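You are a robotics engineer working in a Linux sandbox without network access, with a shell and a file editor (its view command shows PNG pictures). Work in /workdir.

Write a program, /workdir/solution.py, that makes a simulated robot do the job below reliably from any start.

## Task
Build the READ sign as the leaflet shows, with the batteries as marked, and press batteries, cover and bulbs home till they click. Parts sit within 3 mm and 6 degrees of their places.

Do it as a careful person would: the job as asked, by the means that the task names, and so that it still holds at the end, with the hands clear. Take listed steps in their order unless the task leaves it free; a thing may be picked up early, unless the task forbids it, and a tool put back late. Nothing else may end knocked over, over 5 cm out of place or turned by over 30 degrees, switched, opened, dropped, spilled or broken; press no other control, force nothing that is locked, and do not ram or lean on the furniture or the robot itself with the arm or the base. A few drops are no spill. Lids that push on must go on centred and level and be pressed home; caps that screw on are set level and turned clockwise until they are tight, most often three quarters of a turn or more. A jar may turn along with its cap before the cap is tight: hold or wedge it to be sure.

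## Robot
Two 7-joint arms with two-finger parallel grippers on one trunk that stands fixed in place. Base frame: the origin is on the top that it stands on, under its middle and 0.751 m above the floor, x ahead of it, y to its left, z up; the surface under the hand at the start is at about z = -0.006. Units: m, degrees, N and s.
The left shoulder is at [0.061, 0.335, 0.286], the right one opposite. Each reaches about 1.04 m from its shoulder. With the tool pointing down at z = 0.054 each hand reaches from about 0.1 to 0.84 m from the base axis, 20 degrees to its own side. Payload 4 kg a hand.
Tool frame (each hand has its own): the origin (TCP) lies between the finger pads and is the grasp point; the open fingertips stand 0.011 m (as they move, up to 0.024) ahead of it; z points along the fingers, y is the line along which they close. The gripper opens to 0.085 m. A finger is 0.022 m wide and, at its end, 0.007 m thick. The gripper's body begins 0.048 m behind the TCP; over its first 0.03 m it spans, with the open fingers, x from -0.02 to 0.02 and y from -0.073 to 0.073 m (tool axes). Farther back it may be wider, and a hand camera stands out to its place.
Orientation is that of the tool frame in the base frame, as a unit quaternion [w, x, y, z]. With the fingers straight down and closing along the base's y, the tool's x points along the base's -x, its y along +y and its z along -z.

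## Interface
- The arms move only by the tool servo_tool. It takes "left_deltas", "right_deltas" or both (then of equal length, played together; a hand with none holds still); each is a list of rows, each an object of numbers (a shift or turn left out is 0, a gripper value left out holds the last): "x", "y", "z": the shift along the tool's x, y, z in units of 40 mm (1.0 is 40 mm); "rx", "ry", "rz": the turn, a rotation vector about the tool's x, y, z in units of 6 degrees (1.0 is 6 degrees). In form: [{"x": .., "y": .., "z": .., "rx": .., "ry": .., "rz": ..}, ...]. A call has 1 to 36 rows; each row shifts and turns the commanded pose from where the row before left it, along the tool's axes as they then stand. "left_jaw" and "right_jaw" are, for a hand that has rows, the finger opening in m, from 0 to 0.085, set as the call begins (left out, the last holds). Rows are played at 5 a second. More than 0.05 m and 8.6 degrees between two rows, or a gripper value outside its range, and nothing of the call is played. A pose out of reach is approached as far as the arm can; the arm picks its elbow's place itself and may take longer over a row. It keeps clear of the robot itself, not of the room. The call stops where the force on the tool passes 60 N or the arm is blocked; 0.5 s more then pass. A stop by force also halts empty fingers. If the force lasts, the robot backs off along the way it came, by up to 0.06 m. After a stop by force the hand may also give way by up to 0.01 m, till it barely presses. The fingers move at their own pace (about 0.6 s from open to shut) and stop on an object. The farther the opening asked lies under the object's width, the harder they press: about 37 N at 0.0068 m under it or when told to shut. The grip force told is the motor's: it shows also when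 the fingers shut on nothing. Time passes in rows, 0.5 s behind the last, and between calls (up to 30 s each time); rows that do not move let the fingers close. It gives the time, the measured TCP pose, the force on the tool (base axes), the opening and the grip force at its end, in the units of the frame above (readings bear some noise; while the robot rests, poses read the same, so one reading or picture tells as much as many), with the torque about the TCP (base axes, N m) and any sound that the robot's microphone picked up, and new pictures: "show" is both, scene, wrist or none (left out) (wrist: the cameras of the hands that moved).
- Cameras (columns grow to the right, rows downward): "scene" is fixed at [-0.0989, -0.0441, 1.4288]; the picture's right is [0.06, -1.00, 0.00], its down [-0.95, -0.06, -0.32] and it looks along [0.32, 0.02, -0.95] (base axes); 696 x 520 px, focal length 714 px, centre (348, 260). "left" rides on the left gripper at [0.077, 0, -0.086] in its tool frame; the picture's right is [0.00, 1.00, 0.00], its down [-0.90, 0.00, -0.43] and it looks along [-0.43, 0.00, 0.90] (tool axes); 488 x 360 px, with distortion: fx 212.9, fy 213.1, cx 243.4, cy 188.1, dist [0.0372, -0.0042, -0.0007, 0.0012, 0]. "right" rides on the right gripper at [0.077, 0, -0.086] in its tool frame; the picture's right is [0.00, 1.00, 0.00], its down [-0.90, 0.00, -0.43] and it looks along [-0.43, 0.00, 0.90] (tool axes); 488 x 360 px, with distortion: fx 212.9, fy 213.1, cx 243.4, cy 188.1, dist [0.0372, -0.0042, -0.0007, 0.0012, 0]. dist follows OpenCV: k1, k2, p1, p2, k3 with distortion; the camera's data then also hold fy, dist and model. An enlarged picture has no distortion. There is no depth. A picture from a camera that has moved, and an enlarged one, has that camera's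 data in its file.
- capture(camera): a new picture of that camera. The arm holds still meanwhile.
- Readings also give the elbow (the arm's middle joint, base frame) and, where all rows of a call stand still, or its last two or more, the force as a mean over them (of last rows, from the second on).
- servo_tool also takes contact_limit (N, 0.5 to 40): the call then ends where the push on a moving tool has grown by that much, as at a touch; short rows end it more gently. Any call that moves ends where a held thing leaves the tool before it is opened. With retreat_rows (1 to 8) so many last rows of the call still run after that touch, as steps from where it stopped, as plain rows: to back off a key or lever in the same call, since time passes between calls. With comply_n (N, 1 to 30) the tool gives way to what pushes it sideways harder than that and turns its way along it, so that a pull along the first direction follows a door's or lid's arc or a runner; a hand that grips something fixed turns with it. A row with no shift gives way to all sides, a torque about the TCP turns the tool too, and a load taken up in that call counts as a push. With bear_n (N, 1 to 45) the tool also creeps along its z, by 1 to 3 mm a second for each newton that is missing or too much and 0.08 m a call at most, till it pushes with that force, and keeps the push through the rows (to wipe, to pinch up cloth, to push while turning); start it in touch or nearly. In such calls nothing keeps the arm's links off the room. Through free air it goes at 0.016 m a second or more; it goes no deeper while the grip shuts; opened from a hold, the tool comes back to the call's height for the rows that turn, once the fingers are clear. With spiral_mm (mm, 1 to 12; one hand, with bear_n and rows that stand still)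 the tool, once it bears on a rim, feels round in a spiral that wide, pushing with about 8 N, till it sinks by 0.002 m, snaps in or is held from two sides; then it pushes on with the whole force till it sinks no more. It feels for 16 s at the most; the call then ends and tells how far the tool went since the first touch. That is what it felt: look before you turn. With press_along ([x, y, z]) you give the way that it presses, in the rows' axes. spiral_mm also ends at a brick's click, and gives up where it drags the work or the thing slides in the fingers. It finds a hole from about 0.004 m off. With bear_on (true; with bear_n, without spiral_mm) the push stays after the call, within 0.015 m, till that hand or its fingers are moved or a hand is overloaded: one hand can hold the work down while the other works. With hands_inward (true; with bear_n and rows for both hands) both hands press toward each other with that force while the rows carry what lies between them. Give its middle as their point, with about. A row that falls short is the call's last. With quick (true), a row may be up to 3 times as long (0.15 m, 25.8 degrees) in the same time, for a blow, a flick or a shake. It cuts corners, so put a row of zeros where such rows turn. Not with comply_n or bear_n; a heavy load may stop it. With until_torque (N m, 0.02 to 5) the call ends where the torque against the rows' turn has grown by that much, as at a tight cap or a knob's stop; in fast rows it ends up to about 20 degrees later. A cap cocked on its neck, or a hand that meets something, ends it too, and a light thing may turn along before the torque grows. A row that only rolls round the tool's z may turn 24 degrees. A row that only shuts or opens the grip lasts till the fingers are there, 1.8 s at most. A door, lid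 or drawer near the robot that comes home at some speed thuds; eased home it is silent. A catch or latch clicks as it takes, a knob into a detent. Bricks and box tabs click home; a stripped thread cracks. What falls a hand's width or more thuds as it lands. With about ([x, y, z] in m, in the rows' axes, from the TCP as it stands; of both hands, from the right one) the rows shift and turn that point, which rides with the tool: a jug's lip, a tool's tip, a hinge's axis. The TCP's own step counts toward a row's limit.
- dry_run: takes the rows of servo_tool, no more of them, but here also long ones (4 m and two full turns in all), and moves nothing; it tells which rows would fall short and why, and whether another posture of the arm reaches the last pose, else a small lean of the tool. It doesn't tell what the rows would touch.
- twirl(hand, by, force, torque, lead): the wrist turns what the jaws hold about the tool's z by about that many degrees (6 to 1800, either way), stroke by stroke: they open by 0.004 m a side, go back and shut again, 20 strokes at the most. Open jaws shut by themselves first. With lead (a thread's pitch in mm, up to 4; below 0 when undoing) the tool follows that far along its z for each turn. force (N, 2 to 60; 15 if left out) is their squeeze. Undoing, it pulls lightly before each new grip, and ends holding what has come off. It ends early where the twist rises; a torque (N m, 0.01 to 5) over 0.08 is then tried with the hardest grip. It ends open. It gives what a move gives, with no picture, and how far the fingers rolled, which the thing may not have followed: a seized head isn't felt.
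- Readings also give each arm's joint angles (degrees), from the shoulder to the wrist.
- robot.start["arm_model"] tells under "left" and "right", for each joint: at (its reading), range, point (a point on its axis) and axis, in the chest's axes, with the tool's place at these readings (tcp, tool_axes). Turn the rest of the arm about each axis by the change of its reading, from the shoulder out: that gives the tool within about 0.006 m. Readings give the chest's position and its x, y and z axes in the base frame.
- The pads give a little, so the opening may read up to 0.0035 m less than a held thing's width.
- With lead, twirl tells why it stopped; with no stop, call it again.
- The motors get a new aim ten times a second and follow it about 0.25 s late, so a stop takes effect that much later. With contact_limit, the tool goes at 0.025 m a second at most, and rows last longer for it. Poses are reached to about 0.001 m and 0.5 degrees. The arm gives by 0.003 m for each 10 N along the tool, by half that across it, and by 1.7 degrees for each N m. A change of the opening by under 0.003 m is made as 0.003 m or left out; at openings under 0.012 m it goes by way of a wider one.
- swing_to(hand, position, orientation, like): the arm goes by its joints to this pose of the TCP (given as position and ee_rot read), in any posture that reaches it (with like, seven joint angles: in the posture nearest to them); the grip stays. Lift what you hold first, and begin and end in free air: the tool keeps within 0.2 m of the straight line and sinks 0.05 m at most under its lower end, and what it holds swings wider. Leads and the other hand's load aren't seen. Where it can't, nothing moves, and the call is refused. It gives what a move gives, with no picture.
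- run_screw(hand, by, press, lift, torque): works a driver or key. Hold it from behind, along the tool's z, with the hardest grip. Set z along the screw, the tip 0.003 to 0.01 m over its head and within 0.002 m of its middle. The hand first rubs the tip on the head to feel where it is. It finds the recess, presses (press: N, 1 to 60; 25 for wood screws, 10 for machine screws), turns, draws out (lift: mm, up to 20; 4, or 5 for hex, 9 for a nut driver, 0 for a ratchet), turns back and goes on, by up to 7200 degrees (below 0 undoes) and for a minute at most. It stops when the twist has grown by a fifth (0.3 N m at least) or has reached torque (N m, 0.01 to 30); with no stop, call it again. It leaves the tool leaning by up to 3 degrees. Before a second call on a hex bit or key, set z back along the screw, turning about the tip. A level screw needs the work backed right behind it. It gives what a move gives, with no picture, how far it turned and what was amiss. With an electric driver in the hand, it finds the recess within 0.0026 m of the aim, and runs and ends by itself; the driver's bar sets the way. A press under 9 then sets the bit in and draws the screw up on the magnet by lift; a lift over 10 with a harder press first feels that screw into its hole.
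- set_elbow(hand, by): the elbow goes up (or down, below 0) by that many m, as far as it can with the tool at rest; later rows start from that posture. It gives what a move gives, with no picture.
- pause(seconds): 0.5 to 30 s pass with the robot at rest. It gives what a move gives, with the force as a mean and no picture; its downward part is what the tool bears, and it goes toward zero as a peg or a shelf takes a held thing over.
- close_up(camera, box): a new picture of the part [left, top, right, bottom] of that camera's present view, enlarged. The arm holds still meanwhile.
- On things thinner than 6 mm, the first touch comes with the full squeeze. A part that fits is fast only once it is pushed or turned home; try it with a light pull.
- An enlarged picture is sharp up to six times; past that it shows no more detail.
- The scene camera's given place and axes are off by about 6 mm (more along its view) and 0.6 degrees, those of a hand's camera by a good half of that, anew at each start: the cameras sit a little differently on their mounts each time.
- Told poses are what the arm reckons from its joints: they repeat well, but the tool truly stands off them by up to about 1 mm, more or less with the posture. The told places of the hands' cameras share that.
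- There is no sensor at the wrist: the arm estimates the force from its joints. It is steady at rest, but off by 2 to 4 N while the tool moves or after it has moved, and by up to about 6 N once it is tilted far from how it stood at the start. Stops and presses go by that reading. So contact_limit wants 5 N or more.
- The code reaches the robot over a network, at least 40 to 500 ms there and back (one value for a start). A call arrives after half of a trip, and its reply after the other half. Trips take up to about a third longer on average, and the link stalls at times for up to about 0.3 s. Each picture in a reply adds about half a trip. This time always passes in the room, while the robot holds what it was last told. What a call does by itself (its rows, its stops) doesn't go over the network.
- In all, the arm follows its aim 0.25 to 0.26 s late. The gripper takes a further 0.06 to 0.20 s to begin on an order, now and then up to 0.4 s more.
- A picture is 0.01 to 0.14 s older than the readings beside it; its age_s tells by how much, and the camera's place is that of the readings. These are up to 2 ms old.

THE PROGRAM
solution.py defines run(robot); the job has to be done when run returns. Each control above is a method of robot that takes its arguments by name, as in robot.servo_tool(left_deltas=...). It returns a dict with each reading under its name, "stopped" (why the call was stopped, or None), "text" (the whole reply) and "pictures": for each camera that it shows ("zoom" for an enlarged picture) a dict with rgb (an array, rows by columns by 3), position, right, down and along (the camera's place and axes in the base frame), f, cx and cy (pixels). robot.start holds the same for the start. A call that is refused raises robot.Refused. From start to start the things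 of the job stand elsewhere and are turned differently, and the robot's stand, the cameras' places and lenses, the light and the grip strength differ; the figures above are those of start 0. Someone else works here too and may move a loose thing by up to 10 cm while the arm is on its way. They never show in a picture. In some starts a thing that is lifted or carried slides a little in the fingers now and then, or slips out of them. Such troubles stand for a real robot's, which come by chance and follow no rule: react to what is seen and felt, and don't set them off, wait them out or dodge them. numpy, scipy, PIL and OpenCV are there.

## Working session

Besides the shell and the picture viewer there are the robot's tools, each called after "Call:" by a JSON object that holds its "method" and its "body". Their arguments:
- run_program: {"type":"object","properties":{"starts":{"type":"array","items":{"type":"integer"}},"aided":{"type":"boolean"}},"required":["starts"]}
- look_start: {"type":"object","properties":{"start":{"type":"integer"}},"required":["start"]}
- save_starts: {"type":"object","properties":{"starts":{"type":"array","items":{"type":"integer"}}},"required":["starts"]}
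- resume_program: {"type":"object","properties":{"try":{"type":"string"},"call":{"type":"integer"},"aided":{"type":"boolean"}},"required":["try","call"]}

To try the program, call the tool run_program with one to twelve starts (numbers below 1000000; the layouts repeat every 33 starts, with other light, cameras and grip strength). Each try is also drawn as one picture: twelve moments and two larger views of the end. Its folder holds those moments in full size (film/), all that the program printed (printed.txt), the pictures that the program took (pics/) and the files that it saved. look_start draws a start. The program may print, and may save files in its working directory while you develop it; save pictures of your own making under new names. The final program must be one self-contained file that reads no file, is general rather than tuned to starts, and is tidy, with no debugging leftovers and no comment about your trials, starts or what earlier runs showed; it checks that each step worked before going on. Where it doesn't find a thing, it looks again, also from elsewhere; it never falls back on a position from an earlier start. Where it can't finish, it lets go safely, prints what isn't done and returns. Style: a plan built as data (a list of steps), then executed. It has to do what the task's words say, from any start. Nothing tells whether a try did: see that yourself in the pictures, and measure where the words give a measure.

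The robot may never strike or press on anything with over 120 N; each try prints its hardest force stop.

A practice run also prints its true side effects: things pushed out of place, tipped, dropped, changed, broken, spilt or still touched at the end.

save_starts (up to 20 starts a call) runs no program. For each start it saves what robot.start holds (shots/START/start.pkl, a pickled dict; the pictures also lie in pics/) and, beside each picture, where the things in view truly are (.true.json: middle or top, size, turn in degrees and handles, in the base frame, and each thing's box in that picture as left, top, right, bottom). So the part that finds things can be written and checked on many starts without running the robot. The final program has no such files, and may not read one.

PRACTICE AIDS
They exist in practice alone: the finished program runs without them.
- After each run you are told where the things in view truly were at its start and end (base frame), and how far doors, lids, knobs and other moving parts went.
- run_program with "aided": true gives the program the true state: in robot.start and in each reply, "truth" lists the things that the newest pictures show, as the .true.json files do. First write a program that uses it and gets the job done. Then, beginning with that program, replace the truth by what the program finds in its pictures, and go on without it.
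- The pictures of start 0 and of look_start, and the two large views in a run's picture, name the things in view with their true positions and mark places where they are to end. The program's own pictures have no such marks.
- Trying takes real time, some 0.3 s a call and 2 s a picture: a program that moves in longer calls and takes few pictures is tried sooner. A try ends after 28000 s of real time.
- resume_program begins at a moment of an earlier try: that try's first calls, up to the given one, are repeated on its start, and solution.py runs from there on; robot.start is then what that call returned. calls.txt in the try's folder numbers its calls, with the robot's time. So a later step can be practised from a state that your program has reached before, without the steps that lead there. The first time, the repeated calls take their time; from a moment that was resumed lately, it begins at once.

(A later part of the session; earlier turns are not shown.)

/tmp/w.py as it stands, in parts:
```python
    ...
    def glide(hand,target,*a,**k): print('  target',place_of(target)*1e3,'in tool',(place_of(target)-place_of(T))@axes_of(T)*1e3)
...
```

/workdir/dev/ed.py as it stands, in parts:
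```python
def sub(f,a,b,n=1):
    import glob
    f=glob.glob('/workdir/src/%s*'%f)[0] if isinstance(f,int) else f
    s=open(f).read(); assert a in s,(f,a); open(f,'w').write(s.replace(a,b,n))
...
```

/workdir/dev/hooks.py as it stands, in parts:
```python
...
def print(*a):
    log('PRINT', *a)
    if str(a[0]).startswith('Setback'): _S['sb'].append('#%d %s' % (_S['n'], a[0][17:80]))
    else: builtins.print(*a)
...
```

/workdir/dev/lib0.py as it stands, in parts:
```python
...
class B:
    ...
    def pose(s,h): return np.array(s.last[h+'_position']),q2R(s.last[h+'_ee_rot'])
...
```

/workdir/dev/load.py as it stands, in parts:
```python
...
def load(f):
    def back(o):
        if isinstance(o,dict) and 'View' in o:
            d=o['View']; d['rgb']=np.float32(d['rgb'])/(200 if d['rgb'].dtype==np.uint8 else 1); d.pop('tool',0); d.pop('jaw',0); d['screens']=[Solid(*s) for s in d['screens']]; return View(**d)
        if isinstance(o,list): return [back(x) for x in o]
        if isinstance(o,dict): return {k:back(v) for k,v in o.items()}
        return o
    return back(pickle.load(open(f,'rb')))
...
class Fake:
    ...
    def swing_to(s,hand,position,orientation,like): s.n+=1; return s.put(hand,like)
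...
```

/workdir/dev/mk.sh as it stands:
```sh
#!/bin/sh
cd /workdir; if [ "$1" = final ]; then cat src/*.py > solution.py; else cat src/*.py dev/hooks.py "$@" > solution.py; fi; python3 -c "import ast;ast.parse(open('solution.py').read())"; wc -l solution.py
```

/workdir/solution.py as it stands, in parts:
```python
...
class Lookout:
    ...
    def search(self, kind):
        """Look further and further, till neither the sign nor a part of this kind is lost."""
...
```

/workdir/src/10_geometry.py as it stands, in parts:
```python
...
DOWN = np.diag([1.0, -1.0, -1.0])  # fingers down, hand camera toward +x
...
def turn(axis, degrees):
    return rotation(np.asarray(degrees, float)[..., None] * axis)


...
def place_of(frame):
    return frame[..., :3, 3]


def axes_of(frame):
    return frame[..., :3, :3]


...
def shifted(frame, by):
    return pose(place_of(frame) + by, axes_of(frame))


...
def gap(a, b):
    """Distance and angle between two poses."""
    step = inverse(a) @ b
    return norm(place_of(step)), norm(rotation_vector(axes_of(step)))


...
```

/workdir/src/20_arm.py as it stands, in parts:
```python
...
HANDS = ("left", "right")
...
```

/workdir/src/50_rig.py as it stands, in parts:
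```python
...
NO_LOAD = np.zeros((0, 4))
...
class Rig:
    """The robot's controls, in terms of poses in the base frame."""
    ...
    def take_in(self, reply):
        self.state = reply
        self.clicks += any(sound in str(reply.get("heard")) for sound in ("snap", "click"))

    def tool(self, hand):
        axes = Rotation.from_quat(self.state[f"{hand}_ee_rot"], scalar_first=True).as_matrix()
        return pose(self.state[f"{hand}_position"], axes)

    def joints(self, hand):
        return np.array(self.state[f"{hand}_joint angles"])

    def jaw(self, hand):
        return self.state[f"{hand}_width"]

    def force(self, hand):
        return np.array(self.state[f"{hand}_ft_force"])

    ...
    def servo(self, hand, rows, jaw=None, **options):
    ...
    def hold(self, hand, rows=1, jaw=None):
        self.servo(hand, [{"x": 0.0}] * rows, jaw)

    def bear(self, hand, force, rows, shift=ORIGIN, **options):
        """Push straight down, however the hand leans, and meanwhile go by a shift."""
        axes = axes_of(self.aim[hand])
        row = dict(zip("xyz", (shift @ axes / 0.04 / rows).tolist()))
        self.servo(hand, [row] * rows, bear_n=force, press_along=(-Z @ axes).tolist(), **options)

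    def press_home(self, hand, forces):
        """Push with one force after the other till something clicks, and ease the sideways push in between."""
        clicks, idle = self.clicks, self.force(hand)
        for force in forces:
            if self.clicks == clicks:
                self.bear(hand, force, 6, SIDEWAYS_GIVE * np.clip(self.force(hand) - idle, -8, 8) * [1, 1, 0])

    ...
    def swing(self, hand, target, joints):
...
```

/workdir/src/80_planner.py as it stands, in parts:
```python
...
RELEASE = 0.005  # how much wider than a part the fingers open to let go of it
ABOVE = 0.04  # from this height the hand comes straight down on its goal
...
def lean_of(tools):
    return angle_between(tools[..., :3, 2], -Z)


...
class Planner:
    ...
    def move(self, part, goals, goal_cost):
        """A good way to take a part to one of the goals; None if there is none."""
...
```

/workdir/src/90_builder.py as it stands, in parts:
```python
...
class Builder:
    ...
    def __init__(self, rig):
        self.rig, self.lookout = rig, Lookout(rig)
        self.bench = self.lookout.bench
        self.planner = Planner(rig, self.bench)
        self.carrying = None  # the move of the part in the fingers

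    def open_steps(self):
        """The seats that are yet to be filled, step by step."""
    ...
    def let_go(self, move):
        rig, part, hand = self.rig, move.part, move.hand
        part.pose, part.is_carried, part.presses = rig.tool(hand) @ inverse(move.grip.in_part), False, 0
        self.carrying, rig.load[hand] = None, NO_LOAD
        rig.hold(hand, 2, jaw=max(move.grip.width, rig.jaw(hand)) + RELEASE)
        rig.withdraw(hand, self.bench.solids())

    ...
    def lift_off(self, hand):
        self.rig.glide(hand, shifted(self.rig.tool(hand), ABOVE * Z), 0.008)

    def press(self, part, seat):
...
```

Call:
{"method": "resume_program", "body": {"try": "031_start97", "call": 746}}

```text
start 97: the program ran to its end; ended at 1610 s after 10 calls; force stops 0; side effects: none; picture: runs/033_start97/film.png
truly, at the start (base frame, m): teal letter middle [0.371, -0.357, 0.046], turned -92.0 degrees; yellow letter middle [0.368, -0.457, 0.046], turned -92.0 degrees; purple letter middle [0.266, -0.353, 0.046], turned -92.0 degrees; pink letter middle [0.263, -0.453, 0.046], turned -92.0 degrees; rechargeable battery middle [0.429, -0.142, 0.006], turned 152.0 degrees; rechargeable battery middle [0.394, 0.103, 0.006], turned -108.0 degrees; battery cover middle [0.439, -0.248, 0.009], turned -93.0 degrees; pink bulb middle [0.197, 0.047, 0.004], turned -110.0 degrees; pink bulb middle [0.231, 0.253, 0.009], turned 54.0 degrees; yellow bulb middle [0.392, 0.204, 0.009], turned -158.0 degrees; yellow bulb middle [0.196, 0.141, 0.001], turned 127.0 degrees; teal bulb middle [0.483, 0.132, 0.009], turned 43.0 degrees; teal bulb middle [0.346, 0.264, 0.021], turned -92.0 degrees; purple bulb middle [0.467, 0.205, 0.009], turned -135.0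 degrees; purple bulb middle [0.432, 0.293, 0.009], turned -122.0 degrees; wing nut middle [0.563, -0.078, 0.133], turned -92.0 degrees
truly, at the end (base frame, m): teal letter middle [0.293, -0.148, 0.062], turned -92.0 degrees; yellow letter middle [0.295, -0.068, 0.062], turned -92.0 degrees; purple letter middle [0.29, -0.228, 0.062], turned -92.0 degrees; pink letter middle [0.297, 0.012, 0.062], turned -92.0 degrees; battery cover middle [0.344, -0.11, 0.037], turned 88.0 degrees; pink bulb middle [0.247, 0.033, 0.034], turned -168.0 degrees; pink bulb middle [0.245, -0.007, 0.034], turned 171.0 degrees; yellow bulb middle [0.242, -0.087, 0.034], turned 178.0 degrees; yellow bulb middle [0.244, -0.047, 0.034], turned -133.0 degrees; teal bulb middle [0.241, -0.127, 0.034], turned 118.0 degrees; teal bulb middle [0.24, -0.167, 0.034], turned 17.0 degrees; purple bulb middle [0.467, 0.205, 0.009], turned -135.0 degrees; purple bulb middle [0.432, 0.293, 0.009], turned -122.0 degrees; sign base middle [0.294, -0.109, 0.018], turned -92.0 degrees; letter sign board middle [0.349, -0.111, 0.001], turned -92.0 degrees; flower press board middle [0.669, -0.121, 0.125], turned -92.0 degrees
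rel [0, 0, 0] {} [0. 0. 0.] [ 2.   0.9 -1.9] ang 0.0  []
rel [0, 0, 5] {} [ 0.2  0.  -0.8] [ 1.   0.  20.9] ang 0.7  []
rel [0, 0, 5] {} [ 0.1 -0.1 -0.7] [ 2.4 -2.3 12.4] ang 0.8  []
rel [0, 0, 10] {} [-0.6  2.1  0.5] [ 2.1 -2.8 -0.7] ang 1.3  []
rel [0, 0, 10] {} [-1.   3.6 10.6] [ 2.4  0.3 -0.9] ang 1.3  []
rel [0, 0, 10] {} [-1.1  3.8 20.8] [ 1.3  0.1 -2.2] ang 1.3  []
rel [0, 0, 10] {} [-1.1  4.1 29.9] [ 1.9 -0.6 -0.3] ang 1.5  []
rel [0, 0, -10] {} [-0.9  3.9 20.8] [ 0.6 -0.1 -1.5] ang 1.3  []
rel [0, 0, -10] {} [-0.7  4.4 10.4] [ 2.  -0.2 -1.9] ang 1.3  []
```

```bash
cd /workdir; cat > dev/x8.py <<'E'

def run(robot):
    rig = Rig.__new__(Rig); rig.robot, rig.state, rig.clicks = robot, robot.start, 0
    rig.state = robot.pause(seconds=0.5)
    rig.aim = {h: rig.tool(h) for h in HANDS}; rig.trail = {h: [] for h in HANDS}
    h = 'left'; T = rig.tool(h)
    def show(w): builtins.print(w, (place_of(rig.tool(h)) - place_of(T)) * 1e3, rig.force(h), 'ang %.1f' % gap(T, rig.tool(h))[1], 't%.1f' % rig.state['time_s'], (rig.state['stopped'] or '')[:60], *[l[:100] for l in rig.state['text'].split('\n') if not l.startswith(('left', 'right', 'chest', 'time', 'stopped'))])
    def rel(d, n=1, **k):
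        rig.servo(h, [dict(zip('xyz', (np.array(d) / 1e3 / n @ axes_of(T) / 0.04).tolist()))] * n, **k); show('  rel %s %s' % (d, k))
    def again(name):
        builtins.print(name)
        rig.servo(h, [dict(zip('xyz', (0.035 * Z @ axes_of(T) / 0.04).tolist()))]); rig.aim[h] = rig.tool(h)
        rig.glide(h, shifted(T, 0.002 * Z), 0.005); rig.hold(h, 2, jaw=0); show('  gripped')
        rig.press_home(h, (14, 24, 33)); show('  pressed')
    again('swing'); rig.hold(h, 2); show('  held'); rig.hold(h, 2, jaw=0.029); show('  open')
    try: rig.swing(h, rig.tool(h), rig.joints(h)); show('  swung')
    except Exception as e: builtins.print(e)
    rel([0, 0, 5])
    again('bear 3'); rig.bear(h, 3, 10); show('  eased'); rig.hold(h, 2, jaw=0.029); show('  open'); rel([0, 0, 5])
    again('comply'); rel([0, 0, 0], 8, comply_n=4); rig.hold(h, 2, jaw=0.029); show('  open'); rel([0, 0, 5])
    again('comply open'); rig.hold(h, 2, jaw=0.029); show('  open'); rel([0, 0, 0], 2, comply_n=10); rel([0, 0, 5])
    again('plain'); rig.hold(h, 2, jaw=0.029); show('  open'); rel([0, 0, 40])
E
dev/mk.sh dev/x8.py
```

```text
2417 solution.py
```

Call:
{"method": "resume_program", "body": {"try": "031_start97", "call": 746}}

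```text
start 97: the program ran to its end; ended at 1670 s after 46 calls; force stops 0; side effects: none; picture: runs/034_start97/film.png
truly, at the start (base frame, m): teal letter middle [0.371, -0.357, 0.046], turned -92.0 degrees; yellow letter middle [0.368, -0.457, 0.046], turned -92.0 degrees; purple letter middle [0.266, -0.353, 0.046], turned -92.0 degrees; pink letter middle [0.263, -0.453, 0.046], turned -92.0 degrees; rechargeable battery middle [0.429, -0.142, 0.006], turned 152.0 degrees; rechargeable battery middle [0.394, 0.103, 0.006], turned -108.0 degrees; battery cover middle [0.439, -0.248, 0.009], turned -93.0 degrees; pink bulb middle [0.197, 0.047, 0.004], turned -110.0 degrees; pink bulb middle [0.231, 0.253, 0.009], turned 54.0 degrees; yellow bulb middle [0.392, 0.204, 0.009], turned -158.0 degrees; yellow bulb middle [0.196, 0.141, 0.001], turned 127.0 degrees; teal bulb middle [0.483, 0.132, 0.009], turned 43.0 degrees; teal bulb middle [0.346, 0.264, 0.021], turned -92.0 degrees; purple bulb middle [0.467, 0.205, 0.009], turned -135.0 degrees; purple bulb middle [0.432, 0.293, 0.009], turned -122.0 degrees; wing nut middle [0.563, -0.078, 0.133], turned -92.0 degrees
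truly, at the end (base frame, m): teal letter middle [0.291, -0.148, 0.062], turned -92.0 degrees; yellow letter middle [0.294, -0.068, 0.062], turned -93.0 degrees; purple letter middle [0.287, -0.228, 0.062], turned -92.0 degrees; pink letter middle [0.297, 0.012, 0.062], turned -92.0 degrees; battery cover middle [0.342, -0.111, 0.037], turned 87.0 degrees; pink bulb middle [0.247, 0.034, 0.034], turned -168.0 degrees; pink bulb middle [0.245, -0.006, 0.034], turned 171.0 degrees; yellow bulb middle [0.241, -0.086, 0.034], turned 177.0 degrees; yellow bulb middle [0.243, -0.046, 0.034], turned -133.0 degrees; teal bulb middle [0.24, -0.126, 0.034], turned 118.0 degrees; teal bulb middle [0.238, -0.166, 0.034], turned 18.0 degrees; purple bulb middle [0.467, 0.205, 0.009], turned -135.0 degrees; purple bulb middle [0.432, 0.293, 0.009], turned -122.0 degrees; sign base middle [0.293, -0.108, 0.018], turned -92.0 degrees; letter sign board middle [0.349, -0.111, 0.001], turned -92.0 degrees; flower press board middle [0.669, -0.121, 0.125], turned -92.0 degrees
swing
  gripped [ 0.8 -0.2  1.7] [0.6 0.9 0.4] ang 0.6 t1606.6 
  pressed [ 0.7 -0.1  1.4] [ 0.6  5.6 33.4] ang 1.4 t1611.9 
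  held [ 0.8 -0.1  1.4] [ 0.4  5.6 32.7] ang 1.4 t1612.8 
  open [0.1 0.3 1.3] [ 1.4 -0.8  0. ] ang 1.4 t1614.8 
  swung [0.1 0.3 1.3] [ 2.6 -1.3 -1.8] ang 1.4 t1615.7 
  rel [0, 0, 5] {} [0.  0.5 6.6] [ 1.5  0.3 -1.5] ang 1.4 t1616.5 
bear 3
  gripped [0.1 0.  1.7] [3.2 0.7 0.9] ang 0.3 t1620.7 
  pressed [0.  0.1 1.4] [ 2.3  6.9 33.6] ang 1.0 t1626.0 
  eased [-0.1  0.2  1.5] [ 5.8 -4.4  2.9] ang 0.8 t1628.5 
  open [-0.1  0.2  1.4] [ 2.6  0.7 -1. ] ang 0.6 t1630.1 
  rel [0, 0, 5] {} [-2.6  2.5  4.1] [ 0.7 -2.6 -0.1] ang 0.2 t1630.9 
comply
  gripped [ 1.  -0.6  2.2] [4.  2.4 0.8] ang 0.3 t1635.1 
  pressed [ 1.  -0.6  2. ] [ 2.3  7.3 33.3] ang 1.0 t1640.3 
  rel [0, 0, 0] {'comply_n': 4} [ 1.  -0.5  2. ] [ 4.4 -2.6  2.7] ang 1.0 t1642.5 
  open [1.1 3.1 0.1] [1.4 1.1 0.8] ang 0.4 t1643.7 
  rel [0, 0, 5] {} [1.2 3.3 5.2] [-0.1 -3.9 -2.7] ang 0.5 t1644.4 
comply open
  gripped [ 0.7 -0.2  2.5] [2.9 2.6 0. ] ang 0.2 t1648.5 
  pressed [ 0.6 -0.3  2.2] [ 2.1  8.7 32. ] ang 1.2 t1653.7 
  open [-0.1  0.   1.8] [ 2.1 -0.1 -2.4] ang 1.2 t1656.1 
  rel [0, 0, 0] {'comply_n': 10} [-0.1 -0.1  1.7] [ 1.   0.7 -1.6] ang 0.6 t1657.0 
  rel [0, 0, 5] {} [0.1 0.  7.8] [ 2.  -1.1 -2.1] ang 0.4 t1657.8 
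plain
  gripped [ 0.  -0.1  1.6] [ 0.5 -1.2 -1.1] ang 0.3 t1662.0 
  pressed [-0.1  0.   1.2] [-0.2  3.5 31.8] ang 1.6 t1667.3 
  open [-0.3 -0.1  1.2] [ 1.9  0.9 -0.3] ang 1.5 t1668.9 
  rel [0, 0, 40] {} [-1.2  6.8 21.5] [ 2.8  0.4 -2.5] ang 0.5 t1669.6
```

```bash
cd /workdir; cat > dev/x8.py <<'E'

def run(robot):
    rig = Rig.__new__(Rig); rig.robot, rig.state, rig.clicks = robot, robot.start, 0
    rig.state = robot.pause(seconds=0.5)
    rig.aim = {h: rig.tool(h) for h in HANDS}; rig.trail = {h: [] for h in HANDS}
    h = 'left'; T = rig.tool(h)
    def show(w): builtins.print(w, (place_of(rig.tool(h)) - place_of(T)) * 1e3, rig.force(h), rig.state[h + '_moment'], 'ang %.1f' % gap(T, rig.tool(h))[1], (rig.state['stopped'] or '')[:60], *[l[:100] for l in rig.state['text'].split('\n') if not l.startswith(('left', 'right', 'chest', 'time', 'stopped'))])
    def rel(d, n=1, **k):
        rig.servo(h, [dict(zip('xyz', (np.array(d) / 1e3 / n @ axes_of(T) / 0.04).tolist()))] * n, **k); show('  rel %s %s' % (d, k))
    rel([0, 0, 0], 1, comply_n=20); rel([0, 0, 5]); rel([0, 0, -4])
    rig.aim[h] = rig.tool(h); rig.hold(h, 2, jaw=0); rig.press_home(h, (14,)); show('pressed 14'); rig.hold(h, 2, jaw=0.029); show('  open')
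    rel([0, 0, 0], 1, comply_n=20); rel([0, 0, 5]); rel([0, 0, 35])
    rig.hold(h, 2, jaw=0); rel([0, 0, -30], 15, contact_limit=6); rig.press_home(h, (20, 33, 45)); show('tips 45'); rel([0, 0, 0], 1, comply_n=20); rel([0, 0, 40], 5)
    for h, p, ax in (('right', [0.4, -0.45, 0.3], turn(Y, -80) @ DOWN), ('right', [0.4, -0.4, 0.3], turn(X, 75) @ DOWN @ turn(Z, 60))):
        rig.take_in(robot.swing_to(hand=h, position=p, orientation=Rotation.from_matrix(ax).as_quat(scalar_first=True).tolist(), like=rig.joints(h).tolist())); T = rig.tool(h); show('leaning')
        rel([0, 0, 0], 1, comply_n=20); rel([0, 0, 0], 2, comply_n=10)
E
dev/mk.sh dev/x8.py
```

```text
2411 solution.py
```

Call:
{"method": "resume_program", "body": {"try": "031_start97", "call": 746}}

```text
start 97: the program crashed; ended at 1624 s after 18 calls; force stops 0; side effects: none; picture: runs/035_start97/film.png
truly, at the start (base frame, m): teal letter middle [0.371, -0.357, 0.046], turned -92.0 degrees; yellow letter middle [0.368, -0.457, 0.046], turned -92.0 degrees; purple letter middle [0.266, -0.353, 0.046], turned -92.0 degrees; pink letter middle [0.263, -0.453, 0.046], turned -92.0 degrees; rechargeable battery middle [0.429, -0.142, 0.006], turned 152.0 degrees; rechargeable battery middle [0.394, 0.103, 0.006], turned -108.0 degrees; battery cover middle [0.439, -0.248, 0.009], turned -93.0 degrees; pink bulb middle [0.197, 0.047, 0.004], turned -110.0 degrees; pink bulb middle [0.231, 0.253, 0.009], turned 54.0 degrees; yellow bulb middle [0.392, 0.204, 0.009], turned -158.0 degrees; yellow bulb middle [0.196, 0.141, 0.001], turned 127.0 degrees; teal bulb middle [0.483, 0.132, 0.009], turned 43.0 degrees; teal bulb middle [0.346, 0.264, 0.021], turned -92.0 degrees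; purple bulb middle [0.467, 0.205, 0.009], turned -135.0 degrees; purple bulb middle [0.432, 0.293, 0.009], turned -122.0 degrees; wing nut middle [0.563, -0.078, 0.133], turned -92.0 degrees
truly, at the end (base frame, m): teal letter middle [0.293, -0.149, 0.062], turned -92.0 degrees; yellow letter middle [0.295, -0.069, 0.062], turned -92.0 degrees; purple letter middle [0.29, -0.229, 0.062], turned -92.0 degrees; pink letter middle [0.298, 0.011, 0.062], turned -92.0 degrees; battery cover middle [0.344, -0.111, 0.037], turned 88.0 degrees; pink bulb middle [0.247, 0.033, 0.034], turned -168.0 degrees; pink bulb middle [0.245, -0.007, 0.034], turned 171.0 degrees; yellow bulb middle [0.243, -0.087, 0.034], turned 178.0 degrees; yellow bulb middle [0.244, -0.047, 0.034], turned -133.0 degrees; teal bulb middle [0.241, -0.127, 0.034], turned 118.0 degrees; teal bulb middle [0.24, -0.167, 0.034], turned 17.0 degrees; purple bulb middle [0.467, 0.205, 0.009], turned -135.0 degrees; purple bulb middle [0.432, 0.293, 0.009], turned -122.0 degrees; sign base middle [0.294, -0.109, 0.018], turned -92.0 degrees; letter sign board middle [0.349, -0.111, 0.001], turned -92.0 degrees; flower press board middle [0.669, -0.121, 0.125], turned -92.0 degrees
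  rel [0, 0, 0] {'comply_n': 20} [ 0.  -0.3  0. ] [ 1.6  0.5 -1.8] [-0.04, 0.17, -0.13] ang 1.5 
  rel [0, 0, 5] {} [ 0.9 -0.4  4.8] [ 2.5  1.2 -1.6] [-0.13, 0.23, -0.2] ang 1.5 
  rel [0, 0, -4] {} [0.  0.  0.5] [ 2.6  1.6 -1.2] [-0.39, 0.33, -0.07] ang 1.5 
pressed 14 [0.  0.2 0.6] [ 1.2  5.8 12.5] [-0.15, 0.3, -0.04] ang 1.5 
  open [0.1 0.2 0.6] [ 2.4  0.8 -0.8] [-0.29, 0.29, -0.01] ang 1.5 
  rel [0, 0, 0] {'comply_n': 20} [0.1 0.1 0.7] [ 2.4  0.8 -1. ] [-0.3, 0.29, -0.01] ang 1.5 
  rel [0, 0, 5] {} [0.1 0.6 5.5] [ 0.8  0.4 -0.5] [0.01, 0.06, 0.02] ang 1.5 
  rel [0, 0, 35] {} [-0.1 -0.1 41. ] [ 1.8  0.4 -2.8] [-0.06, 0.17, -0.11] ang 1.4 
  rel [0, 0, -30] {'contact_limit': 6} [-0.1 -0.4 23.5] [ 0.7  1.7 -1.5] [-0.39, 0.09, -0.07] ang 1.5 stopped in row 11 (left hand): the force on the tool changed
tips 45 [-0.2 -0.1 23.1] [-0.8  7.1 43.6] [-0.15, -0.01, -0.11] ang 0.4 
  rel [0, 0, 0] {'comply_n': 20} [-0.3  0.  23.1] [ 0.2  3.5 33.7] [-0.24, -0.05, -0.08] ang 0.3 
  rel [0, 0, 40] {} [-1.2  6.7 41.7] [ 2.2  0.1 -2.2] [-0.22, 0.27, 0.07] ang 1.2 
Traceback (most recent call last):
  File "solution.py", line 2410, in run
    rig.take_in(robot.swing_to(hand=h, position=p, orientation=Rotation.from_matrix(ax).as_quat(scalar_first=True).tolist(), like=rig.joints(h).tolist())); T = rig.tool(h); show('leaning')
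                ~~~~~~~~~~~~~~^^^^^^^^^^^^^^^^^^^^^^^^^^^^^^^^^^^^^^^^^^^^^^^^^^^^^^^^^^^^^^^^^^^^^^^^^^^^^^^^^^^^^^^^^^^^^^^^^^^^^^^^^^^^^^^^^^^^^^^^^^^
Refused: it found no way there; nothing moved
```

```bash
cd /workdir; cat > dev/x8.py <<'E'

def run(robot):
    rig = Rig.__new__(Rig); rig.robot, rig.state, rig.clicks = robot, robot.start, 0
    rig.state = robot.pause(seconds=0.5)
    rig.aim = {h: rig.tool(h) for h in HANDS}; rig.trail = {h: [] for h in HANDS}
    h = 'right'; T0 = T = rig.tool(h)
    def show(w): builtins.print(w, (place_of(rig.tool(h)) - place_of(T)) * 1e3, rig.force(h), rig.state[h + '_moment'], 'ang %.1f' % gap(T, rig.tool(h))[1], (rig.state['stopped'] or '')[:60], 'lean %d' % lean_of(rig.tool(h)))
    def rel(d, n=1, **k):
        rig.servo(h, [dict(zip('xyz', (np.array(d) / 1e3 / n @ axes_of(T) / 0.04).tolist()))] * n, **k); show('  rel %s %s' % (d, k))
    for ax in (turn(Y, -80) @ DOWN, turn(X, -75) @ DOWN, turn(X, 75) @ DOWN):
        rig.glide(h, pose([0.55, -0.56, 0.35], ax)); T = rig.tool(h); show('leaning')
        rel([0, 0, 0], 1, comply_n=20); rel([0, 0, 0], 1, comply_n=20)
E
dev/mk.sh dev/x8.py
```

```text
2407 solution.py
```

Call:
{"method": "resume_program", "body": {"try": "031_start97", "call": 746}}

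```text
start 97: the program ran to its end; ended at 1623 s after 10 calls; force stops 0; side effects: none; picture: runs/036_start97/film.png
truly, at the start (base frame, m): teal letter middle [0.371, -0.357, 0.046], turned -92.0 degrees; yellow letter middle [0.368, -0.457, 0.046], turned -92.0 degrees; purple letter middle [0.266, -0.353, 0.046], turned -92.0 degrees; pink letter middle [0.263, -0.453, 0.046], turned -92.0 degrees; rechargeable battery middle [0.429, -0.142, 0.006], turned 152.0 degrees; rechargeable battery middle [0.394, 0.103, 0.006], turned -108.0 degrees; battery cover middle [0.439, -0.248, 0.009], turned -93.0 degrees; pink bulb middle [0.197, 0.047, 0.004], turned -110.0 degrees; pink bulb middle [0.231, 0.253, 0.009], turned 54.0 degrees; yellow bulb middle [0.392, 0.204, 0.009], turned -158.0 degrees; yellow bulb middle [0.196, 0.141, 0.001], turned 127.0 degrees; teal bulb middle [0.483, 0.132, 0.009], turned 43.0 degrees; teal bulb middle [0.346, 0.264, 0.021], turned -92.0 degrees; purple bulb middle [0.467, 0.205, 0.009], turned -135.0 degrees; purple bulb middle [0.432, 0.293, 0.009], turned -122.0 degrees; wing nut middle [0.563, -0.078, 0.133], turned -92.0 degrees
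truly, at the end (base frame, m): teal letter middle [0.293, -0.149, 0.062], turned -92.0 degrees; yellow letter middle [0.295, -0.068, 0.062], turned -92.0 degrees; purple letter middle [0.29, -0.229, 0.062], turned -92.0 degrees; pink letter middle [0.298, 0.011, 0.062], turned -92.0 degrees; battery cover middle [0.344, -0.11, 0.037], turned 88.0 degrees; pink bulb middle [0.247, 0.033, 0.034], turned -168.0 degrees; pink bulb middle [0.245, -0.007, 0.034], turned 171.0 degrees; yellow bulb middle [0.243, -0.087, 0.034], turned 178.0 degrees; yellow bulb middle [0.244, -0.047, 0.034], turned -133.0 degrees; teal bulb middle [0.241, -0.127, 0.034], turned 118.0 degrees; teal bulb middle [0.24, -0.167, 0.034], turned 17.0 degrees; purple bulb middle [0.467, 0.205, 0.009], turned -135.0 degrees; purple bulb middle [0.432, 0.293, 0.009], turned -122.0 degrees; sign base middle [0.294, -0.109, 0.018], turned -92.0 degrees; letter sign board middle [0.349, -0.111, 0.001], turned -92.0 degrees; leaflet middle [0.692, -0.16, 0.344], turned -85.0 degrees
leaning [0. 0. 0.] [ 0.9  0.9 -2.5] [-0.08, -0.34, -0.14] ang 0.0  lean 79
  rel [0, 0, 0] {'comply_n': 20} [-0.4 -0.2 -0.3] [ 1.1  0.4 -2.9] [0.01, -0.39, -0.04] ang 0.1  lean 79
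  rel [0, 0, 0] {'comply_n': 20} [-0.4 -0.2 -0.2] [ 1.1  0.4 -2.9] [0.01, -0.39, -0.05] ang 0.2  lean 79
leaning [0. 0. 0.] [ 1.1  1.7 -3.2] [-0.55, -0.17, -0.26] ang 0.0  lean 74
  rel [0, 0, 0] {'comply_n': 20} [0.1 0.3 0. ] [ 1.2  1.6 -3.4] [-0.55, -0.15, -0.26] ang 0.2  lean 74
  rel [0, 0, 0] {'comply_n': 20} [0.2 0.3 0. ] [ 1.2  1.6 -3.3] [-0.55, -0.15, -0.26] ang 0.1  lean 74
leaning [0. 0. 0.] [-0.7  0.8 -0.1] [0.03, 0.0, -0.08] ang 0.0  lean 27
  rel [0, 0, 0] {'comply_n': 20} [-0.1 -0.2 -0.2] [-0.6  0.7 -0.2] [0.04, 0.01, -0.08] ang 0.0  lean 27
  rel [0, 0, 0] {'comply_n': 20} [-0.1 -0.2 -0.2] [-0.6  0.7 -0.1] [0.04, 0.01, -0.08] ang 0.0  lean 27
```

```bash
cd /workdir; cat dev/ed.py; dev/lg 90 | grep -nE "work_on|PRINT|bear_n|lower ->|fit_held|heard" | cut -c1-170 | head -60
```

```text
def sub(f,a,b,n=1):
    import glob
    f=glob.glob('/workdir/src/%s*'%f)[0] if isinstance(f,int) else f
    s=open(f).read(); assert a in s,(f,a); open(f,'w').write(s.replace(a,b,n))
def between(f,a,b,new):
    import glob
    f=glob.glob('/workdir/src/%s*'%f)[0]
    s=open(f).read(); i=s.index(a); j=s.index(b,i+1) if b else len(s); open(f,'w').write(s[:i]+new+s[j:])
17:work_on seat0
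80: fit_held S8 battery <fit [39 56 68]/[39 81 75]> in tool [-0.8 -0.2 1.7] [-0.1 -0.5 0.1] sign 0.96 [-0.1 0.7] -0.02 1s
86: lower -> 0.0042 0s
87: #117 servo r t315 [327.9 -89.7 58.5] F[1.3, -2.6, 14.2] w13.6 {'bear_n': 14} {'heard': 'snap'}
91:work_on seat1
122: fit_held S16 battery <fit [56 37 46]/[58 47 51]> in tool [ 1.6 -0.2 -0.1] [-0. 0.2 -0.1] sign 0.97 [-1. 0.1] -0.03 1s
128: lower -> 0.0043 0s
129: #158 servo l t433 [ 323.1 -137.7 63.3] F[0.3, 3.2, 13.5] w13.6 {'bear_n': 14} 
130: #159 servo l t435 [ 323.2 -137.9 59. ] F[0.7, 2.2, 20.1] w13.6 {'bear_n': 24} {'heard': 'snap'}
134:work_on seat2
167: fit_held S24 cover <fit [40 52 76]/[ 64 109 119]> in tool [ 0.2 -0.1 1.9] [-0.1 0.3 0.1] sign 0.99 [-0. 0.2] -0.07 1s
173: lower -> 0.0008 0s
174: #202 servo r t554 [ 322.5 -151.8 62. ] F[0.0, -1.8, 13.7] w28.4 {'bear_n': 14} 
175: #203 servo r t556 [ 322.5 -151.9 61.8] F[-0.3, 1.4, 22.6] w28.4 {'bear_n': 24} 
176: #204 servo r t558 [ 322.5 -151.9 61.6] F[-1.0, -1.3, 34.3] w28.4 {'bear_n': 33} 
177: #205 servo r t560 [ 322.4 -151.9 61.6] F[0.3, -0.1, 33.5] w28.4 {'bear_n': 33} 
181:work_on seat2
195: #221 servo r t600 [ 323.1 -107. 75.3] F[-1.5, -2.3, 20.9] w0.0 {'bear_n': 20} 
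196: #222 servo r t602 [ 322.7 -107.4 74. ] F[-1.8, -3.9, 33.0] w0.0 {'bear_n': 33} {'heard': 'snap'}
198:work_on seat3
227: fit_held S36 letter R <fit [ 99 116 160]/[100 132 169]> in tool [-0.2 -0.1 0.2] [-0. 0.2 -0. ] sign 0.99 [ 0.1 -0.1] 0.05 1s
232: lower -> -0.0001 0s
233: #259 servo r t688 [273.4 11.8 110.3] F[-0.7, 0.0, 7.4] w17.7 {'bear_n': 8} 
237:work_on seat3
246:work_on seat4
276: fit_held S47 letter E <fit [ 90 160 106]/[ 93 177 112]> in tool [ 0.7 -0.3 0. ] [ 0.1 0.2 -0. ] sign 0.98 [ 0.6 -1. ] -0.19 1s
281: lower -> -0.0002 0s
282: #308 servo r t808 [272.9 -65.5 109.9] F[0.9, -0.3, 8.5] w17.7 {'bear_n': 8} 
286:work_on seat4
295:work_on seat5
324: fit_held S58 letter A <fit [ 76 106 101]/[ 88 109 103]> in tool [0.5 0.2 0.2] [-0.2 -0.1 -0.1] sign 1.00 [-0.1 -1.1] 0.01 1s
330: lower -> -0.0001 0s
331: #357 servo r t908 [ 272.8 -146.1 110.4] F[0.0, -1.7, 9.9] w18.0 {'bear_n': 8} 
335:work_on seat5
344:work_on seat6
371: fit_held S69 letter D <fit [ 73 135 136]/[ 85 152 158]> in tool [ 0.6 -0.2 0.5] [0.2 0. 0.2] sign 0.93 [ 0.9 -1.1] 0.00 1s
377: lower -> 0.0097 0s
383: fit_held S72 letter D <fit [ 74 136 132]/[ 84 154 149]> in tool [-0.3 -0.1 0.3] [-0.1 0. -0.2] sign 0.92 [-0. -0.] -0.01 1s
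389: lower -> 0.0107 0s
390: #417 servo l t1186 [ 272. -224.2 110.2] F[1.6, 0.5, 0.1] w18.0 {'bear_n': 6, 'spiral_mm': 2} STOP stopped in row 2 (left hand): it sank and bears again, or is held f
391: #418 servo l t1188 [ 272.3 -224.6 110. ] F[1.3, 3.0, 7.2] w18.0 {'bear_n': 8} 
395:work_on seat6
405:work_on seat7
435: fit_held S83 pink bulb <fit [63 47 20]/[78 63 33]> in tool [ 0.7 -0.3 -2.8] [ 2.1 -8.4 -0.7] sign 0.98 [-1. -1.3] -0.06 1s
443: fit_held S85 pink bulb <fit [63 49 22]/[79 54 39]> in tool [0. 0.2 0.5] [ 0.1 0.3 -0. ] sign 0.95 [ 0.1 -0.1] 0.06 1s
449: lower -> 0.0008 0s
450: #481 servo l t1350 [220. 30.6 60.4] F[0.1, 1.3, 13.6] w22.8 {'bear_n': 14} 
451: #482 servo l t1352 [219.7 31.3 59.4] F[0.6, 2.1, 23.0] w22.8 {'bear_n': 24} {'heard': 'snap'}
455:work_on seat8
486: fit_held S93 pink bulb <fit [68 41 34]/[88 69 39]> in tool [-1.8 -0. 0.4] [-0.6 1.6 0.4] sign 0.99 [0.4 0.7] 0.11 1s
492: lower -> 0.0011 0s
493: #523 servo r t1453 [212. 3.2 60.8] F[-0.6, -1.3, 13.5] w22.8 {'bear_n': 14} 
494: #524 servo r t1455 [211.8 3.1 59.5] F[0.4, -1.2, 22.9] w22.8 {'bear_n': 24} {'heard': 'snap'}
498:work_on seat9
529: fit_held S102 yellow bulb <fit [66 56 37]/[85 61 41]> in tool [0.5 0. 0.1] [-0.5 -0.5 0.2] sign 0.97 [-0.5 -0.6] -0.17 1s
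535: lower -> 0.0009 0s
536: #563 servo l t1564 [211.4 -53. 62.9] F[0.1, 2.1, 14.3] w23.1 {'bear_n': 14} 
537: #564 servo l t1566 [211.5 -52.5 61.9] F[0.3, 3.4, 22.7] w23.1 {'bear_n': 24} {'heard': 'snap'}
541:work_on seat10
574: lower -> 0.0001 0s
```

```bash
cd /workdir; for s in 84 90 97; do echo == $s; dev/lg $s | grep -B8 -A1 "no clear way" | cut -c1-170; done
```

```text
== 84
 #511 servo l t1100 [325.5 455.9 47.1] F[-2.3, 1.5, -0.3] w36.3 
 #512 servo l t1102 [325.6 455.9 32.1] F[-2.0, 1.1, -0.3] w36.3 
 #513 servo l t1103 [326. 455.7 32.3] F[-2.0, 1.3, -0.2] w24.1 {'left_jaw': 0.0} 
 #514 servo l t1105 [326. 456.2 48. ] F[-1.9, 0.6, -1.0] w24.1 
 #515 servo l t1107 [326.3 468.7 96. ] F[-0.9, 0.3, -0.7] w24.1 
 insert <left lean 14/81 w24+12 tip[ 3.7 -1.7 2.9] c22.6>
 goal_for S95 <left lean 14/81 w24+12 tip[ 3.7 -1.7 2.9] c22.6> . . 0.0028 -> . 0s
 go failed S96
PRINT Setback with the pink bulb: no clear way for the left arm
 #516 servo l t1118 [326.4 468.6 95.7] F[-0.9, 0.2, -0.6] w24.1 
== 90
 #603 swing l t1684 [179. 227.6 84. ] [ 10 38 0 128 -17 56 122] off0 w29.6 
 track_sign S114 . -> False 0s
 measure S115 <yellow bulb [ 88. 176. 7.9] z[ 76 -155]> . -> True 1s
 review S116 . -> None 0s
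 move S117 <yellow bulb [ 88. 176. 7.9] z[ 76 -155]> . . -> <left lean 51/26 w24+8 tip[-4.1 -1.1 -6. ] c19.2> 5s
 pick <left lean 51/26 w24+8 tip[-4.1 -1.1 -6. ] c19.2>
 #606 servo l t1694 [179. 227.6 84.1] F[1.6, 1.4, 0.4] w32.5 {'left_jaw': 0.032} 
 go failed S118
PRINT Setback with the yellow bulb: no clear way for the left arm
 #607 swing l t1704 [269.5 559.8 300. ] [-45 1 3 106 0 72 78] off2 w32.5 
== 97
```

```bash
cd /workdir; grep -B14 -A3 "no clear way" runs/031_start97/log.txt | cut -c1-170; python3 - <<'E'
exec(open('/workdir/dev/ed.py').read())
sub(50,'''    def bear(self''','''    def release(self, hand, jaw):
        """Open the fingers and give up what lingers of a push, so that the next move starts from here."""
        self.load[hand] = NO_LOAD
        self.hold(hand, 2, jaw)
        self.servo(hand, [{"x": 0.0}], comply_n=20)
        self.aim[hand] = self.tool(hand)

    def bear(self''')
sub(90,'''        self.carrying, rig.load[hand] = None, NO_LOAD
        rig.hold(hand, 2, jaw=max(move.grip.width, rig.jaw(hand)) + RELEASE)
''','''        self.carrying = None
        rig.release(hand, max(move.grip.width, rig.jaw(hand)) + RELEASE)
''')
sub(90,'''        self.rig.glide(hand, shifted(self.rig.tool(hand), ABOVE * Z), 0.008)
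''','''        """Rise from what was pressed; part of the first move only takes the push off."""
        above = shifted(self.rig.tool(hand), ABOVE * Z)
        if not self.rig.glide(hand, above, 0.008):
            self.rig.glide(hand, above, 0.008)
''')
E
```

```text
      #506 servo l t1098 [229.   24.4  81.3] F[0.0, 0.3, -1.6]  w29.2 {'contact_limit': 30}  
work_on  seat8
 inspect  <pink bulb [223.8 253.3   9.7] z[ 81 176]>
      #507 swing l t1100 [173.7  23.8 156.6] [ 85  22  -6 116  29  57  40] off0 w29.2   
      #508 swing l t1109 [260.9 321.2 118.8] [ -72   27  -33  142  -28   36 -114] off3 w29.2   
      #511 swing l t1117 [228.  234.3 144.9] [ 62  17  -2 134  27  54  35] off2 w29.2   
      #514 swing l t1121 [211.8 253.  145.6] [ 17  11   1 134  -7  52 -11] off1 w29.2   
  track_sign S94 . -> False 0s
  measure S95 <pink bulb [223.4 253.7  10.5] z[ 75 177]> . -> True 2s
  review S96 . -> None 0s
 move S97 <pink bulb [223.4 253.7  10.5] z[ 75 177]> . . -> <left lean 70/26 w24+12 tip[-2.9 -2.4 -3.2] c19.7> 3s
 pick  <left lean 70/26 w24+12 tip[-2.9 -2.4 -3.2] c19.7>
      #517 servo l t1126 [211.8 253.3 145.9] F[1.1, -0.5, -3.7]  w36.4 {'left_jaw': 0.036}  
  go failed S98
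PRINT Setback with the pink bulb: no clear way for the left arm
      #518 swing l t1138 [270.1 560.1 299.8] [-38   1   9 106   0  71  78] off9 w36.4   
work_on  seat8
 inspect  <pink bulb [223.4 253.7  10.5] z[ 75 177]>
      #519 swing l t1146 [262.4 381.  164.5] [-66  14 -23 132 -20  53 -67] off3 w36.4   
      #520 swing l t1150 [260.5 321.2 119.5] [ -71   27  -33  141  -28   37 -115] off4 w36.4   
      #523 swing l t1158 [227.7 234.8 145.4] [ 61  17  -4 134  27  54  35] off4 w36.4   
      #526 swing l t1162 [211.3 253.2 146.8] [ 16  10   0 134  -6  52 -11] off0 w36.4   
  track_sign S99 . -> False 0s
  measure S100 <pink bulb [223.5 253.6  10.5] z[ 75 177]> . -> True 2s
  review S101 . -> None 0s
 move S102 <pink bulb [223.5 253.6  10.5] z[ 75 177]> . . -> <left lean 70/26 w24+12 tip[-2.9 -2.4 -3.2] c24.6> 7s
 pick  <left lean 70/26 w24+12 tip[-2.9 -2.4 -3.2] c24.6>
      #529 servo l t1171 [211.3 253.2 146.7] F[1.3, -1.1, -1.3]  w36.4 {'left_jaw': 0.036}  
  go failed S103
PRINT Setback with the pink bulb: no clear way for the left arm
      #530 swing l t1183 [269.8 560.  300.2] [-33   1  15 106   0  72  78] off14 w36.4   
work_on  seat8
 inspect  <pink bulb [223.5 253.6  10.5] z[ 75 177]>
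```

```bash
cd /workdir; dev/mk.sh final; python3 - <<'E'
import ast,re,collections
s=open('/workdir/solution.py').read(); t=ast.parse(s)
print('long',[(i+1,len(l)) for i,l in enumerate(s.split('\n')) if len(l)>120])
words=collections.Counter(re.findall(r'[A-Za-z_]\w*',s))
used=collections.Counter()
for n in ast.walk(t):
    if isinstance(n,ast.Name) and isinstance(n.ctx,ast.Load): used[n.id]+=1
    if isinstance(n,ast.Attribute) and isinstance(n.ctx,ast.Load): used[n.attr]+=1
for n in ast.walk(t):
    names=[]
    if isinstance(n,(ast.FunctionDef,ast.ClassDef)): names=[n.name]
    if isinstance(n,(ast.Import,ast.ImportFrom)): names=[a.asname or a.name for a in n.names]
    if isinstance(n,ast.Name) and isinstance(n.ctx,ast.Store): names=[n.id]
    if isinstance(n,ast.Attribute) and isinstance(n.ctx,ast.Store): names=[n.attr]
    for x in names:
        if not used[x] and not x.startswith('_'): print('unused',x,n.lineno)
for f in ast.walk(t):
    if isinstance(f,ast.FunctionDef):
        loads={n.id for n in ast.walk(f) if isinstance(n,ast.Name) and isinstance(n.ctx,ast.Load)}
        st={n.id for n in ast.walk(f) if isinstance(n,ast.Name) and isinstance(n.ctx,ast.Store)}|{a.arg for a in f.args.args}
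        u=[x for x in st-loads if x not in('_','self')]
        if u: print('local unused',f.name,u)
print([l for l in s.split('\n') if re.search(r'truth|open\(|pickle|TODO|debug|trial|start \d|run \d',l)])
E
head -40 solution.py; cat src/48_plan.py
```

```text
2309 solution.py
long [(740, 121)]
['    """The best matching pose nearby, by ever smaller trial steps; and its match."""', '                trial = nudged(frame, step * move)', '                if (score := match(patches, trial)) > best:', '                    frame, best = trial, score']
"""Builds the READ sign: batteries, cover, letters and bulbs, in the leaflet's order.

Lengths are in m, angles in degrees, forces in N. A pose is a 4 x 4 matrix; most
functions also take stacks of poses.
"""
import copy
import itertools
from contextlib import suppress
from dataclasses import dataclass, field, replace

import cv2
import numpy as np
from scipy import ndimage
from scipy.optimize import least_squares
from scipy.sparse.csgraph import dijkstra
from scipy.spatial.transform import Rotation

# ---------------------------------------------------------------- geometry

X, Y, Z = np.eye(3)
ORIGIN = np.zeros(3)
DOWN = np.diag([1.0, -1.0, -1.0])  # fingers down, hand camera toward +x


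def norm(v):
    return np.linalg.norm(v, axis=-1)


def unit(v):
    return v / np.maximum(norm(v), 1e-12)[..., None]


def dot(a, b):
    return np.sum(a * b, axis=-1)


def heading(v):
    return np.degrees(np.arctan2(v[..., 1], v[..., 0]))


# ---------------------------------------------------------------- the plan

@dataclass(eq=False)
class Seat:
    """Where a part of this kind belongs, in the sign's frame."""
    kind: Kind
    pose: np.ndarray


def battery_seats():
    """The labels have both plus poles toward the last letter."""
    return [Seat(BATTERY, pose(cradle + 0.007 * Z, turn(X, 90))) for cradle in CRADLES]


def letter_seats(letters):
    return [Seat(LETTERS[letter], pose(slot + 0.035 * Z, turn(Z, -90) @ turn(X, 90)))
            for letter, slot in zip("READ", SLOTS) if letter in letters]


def bulb_seats(*colours):
    return [Seat(BULBS[colour], pose(socket + 0.014 * Z))
            for colour, socket in zip(np.repeat(list(BULBS), 2), SOCKETS) if colour in colours]


# The leaflet's steps; within a step the order is free.
PLAN = [battery_seats(),
        [Seat(COVER, pose([0.05, 0, DECK + 0.01]))],
        letter_seats("RE"),
        letter_seats("AD"),
        bulb_seats("pink", "yellow"),
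        bulb_seats("teal", "purple")]
```

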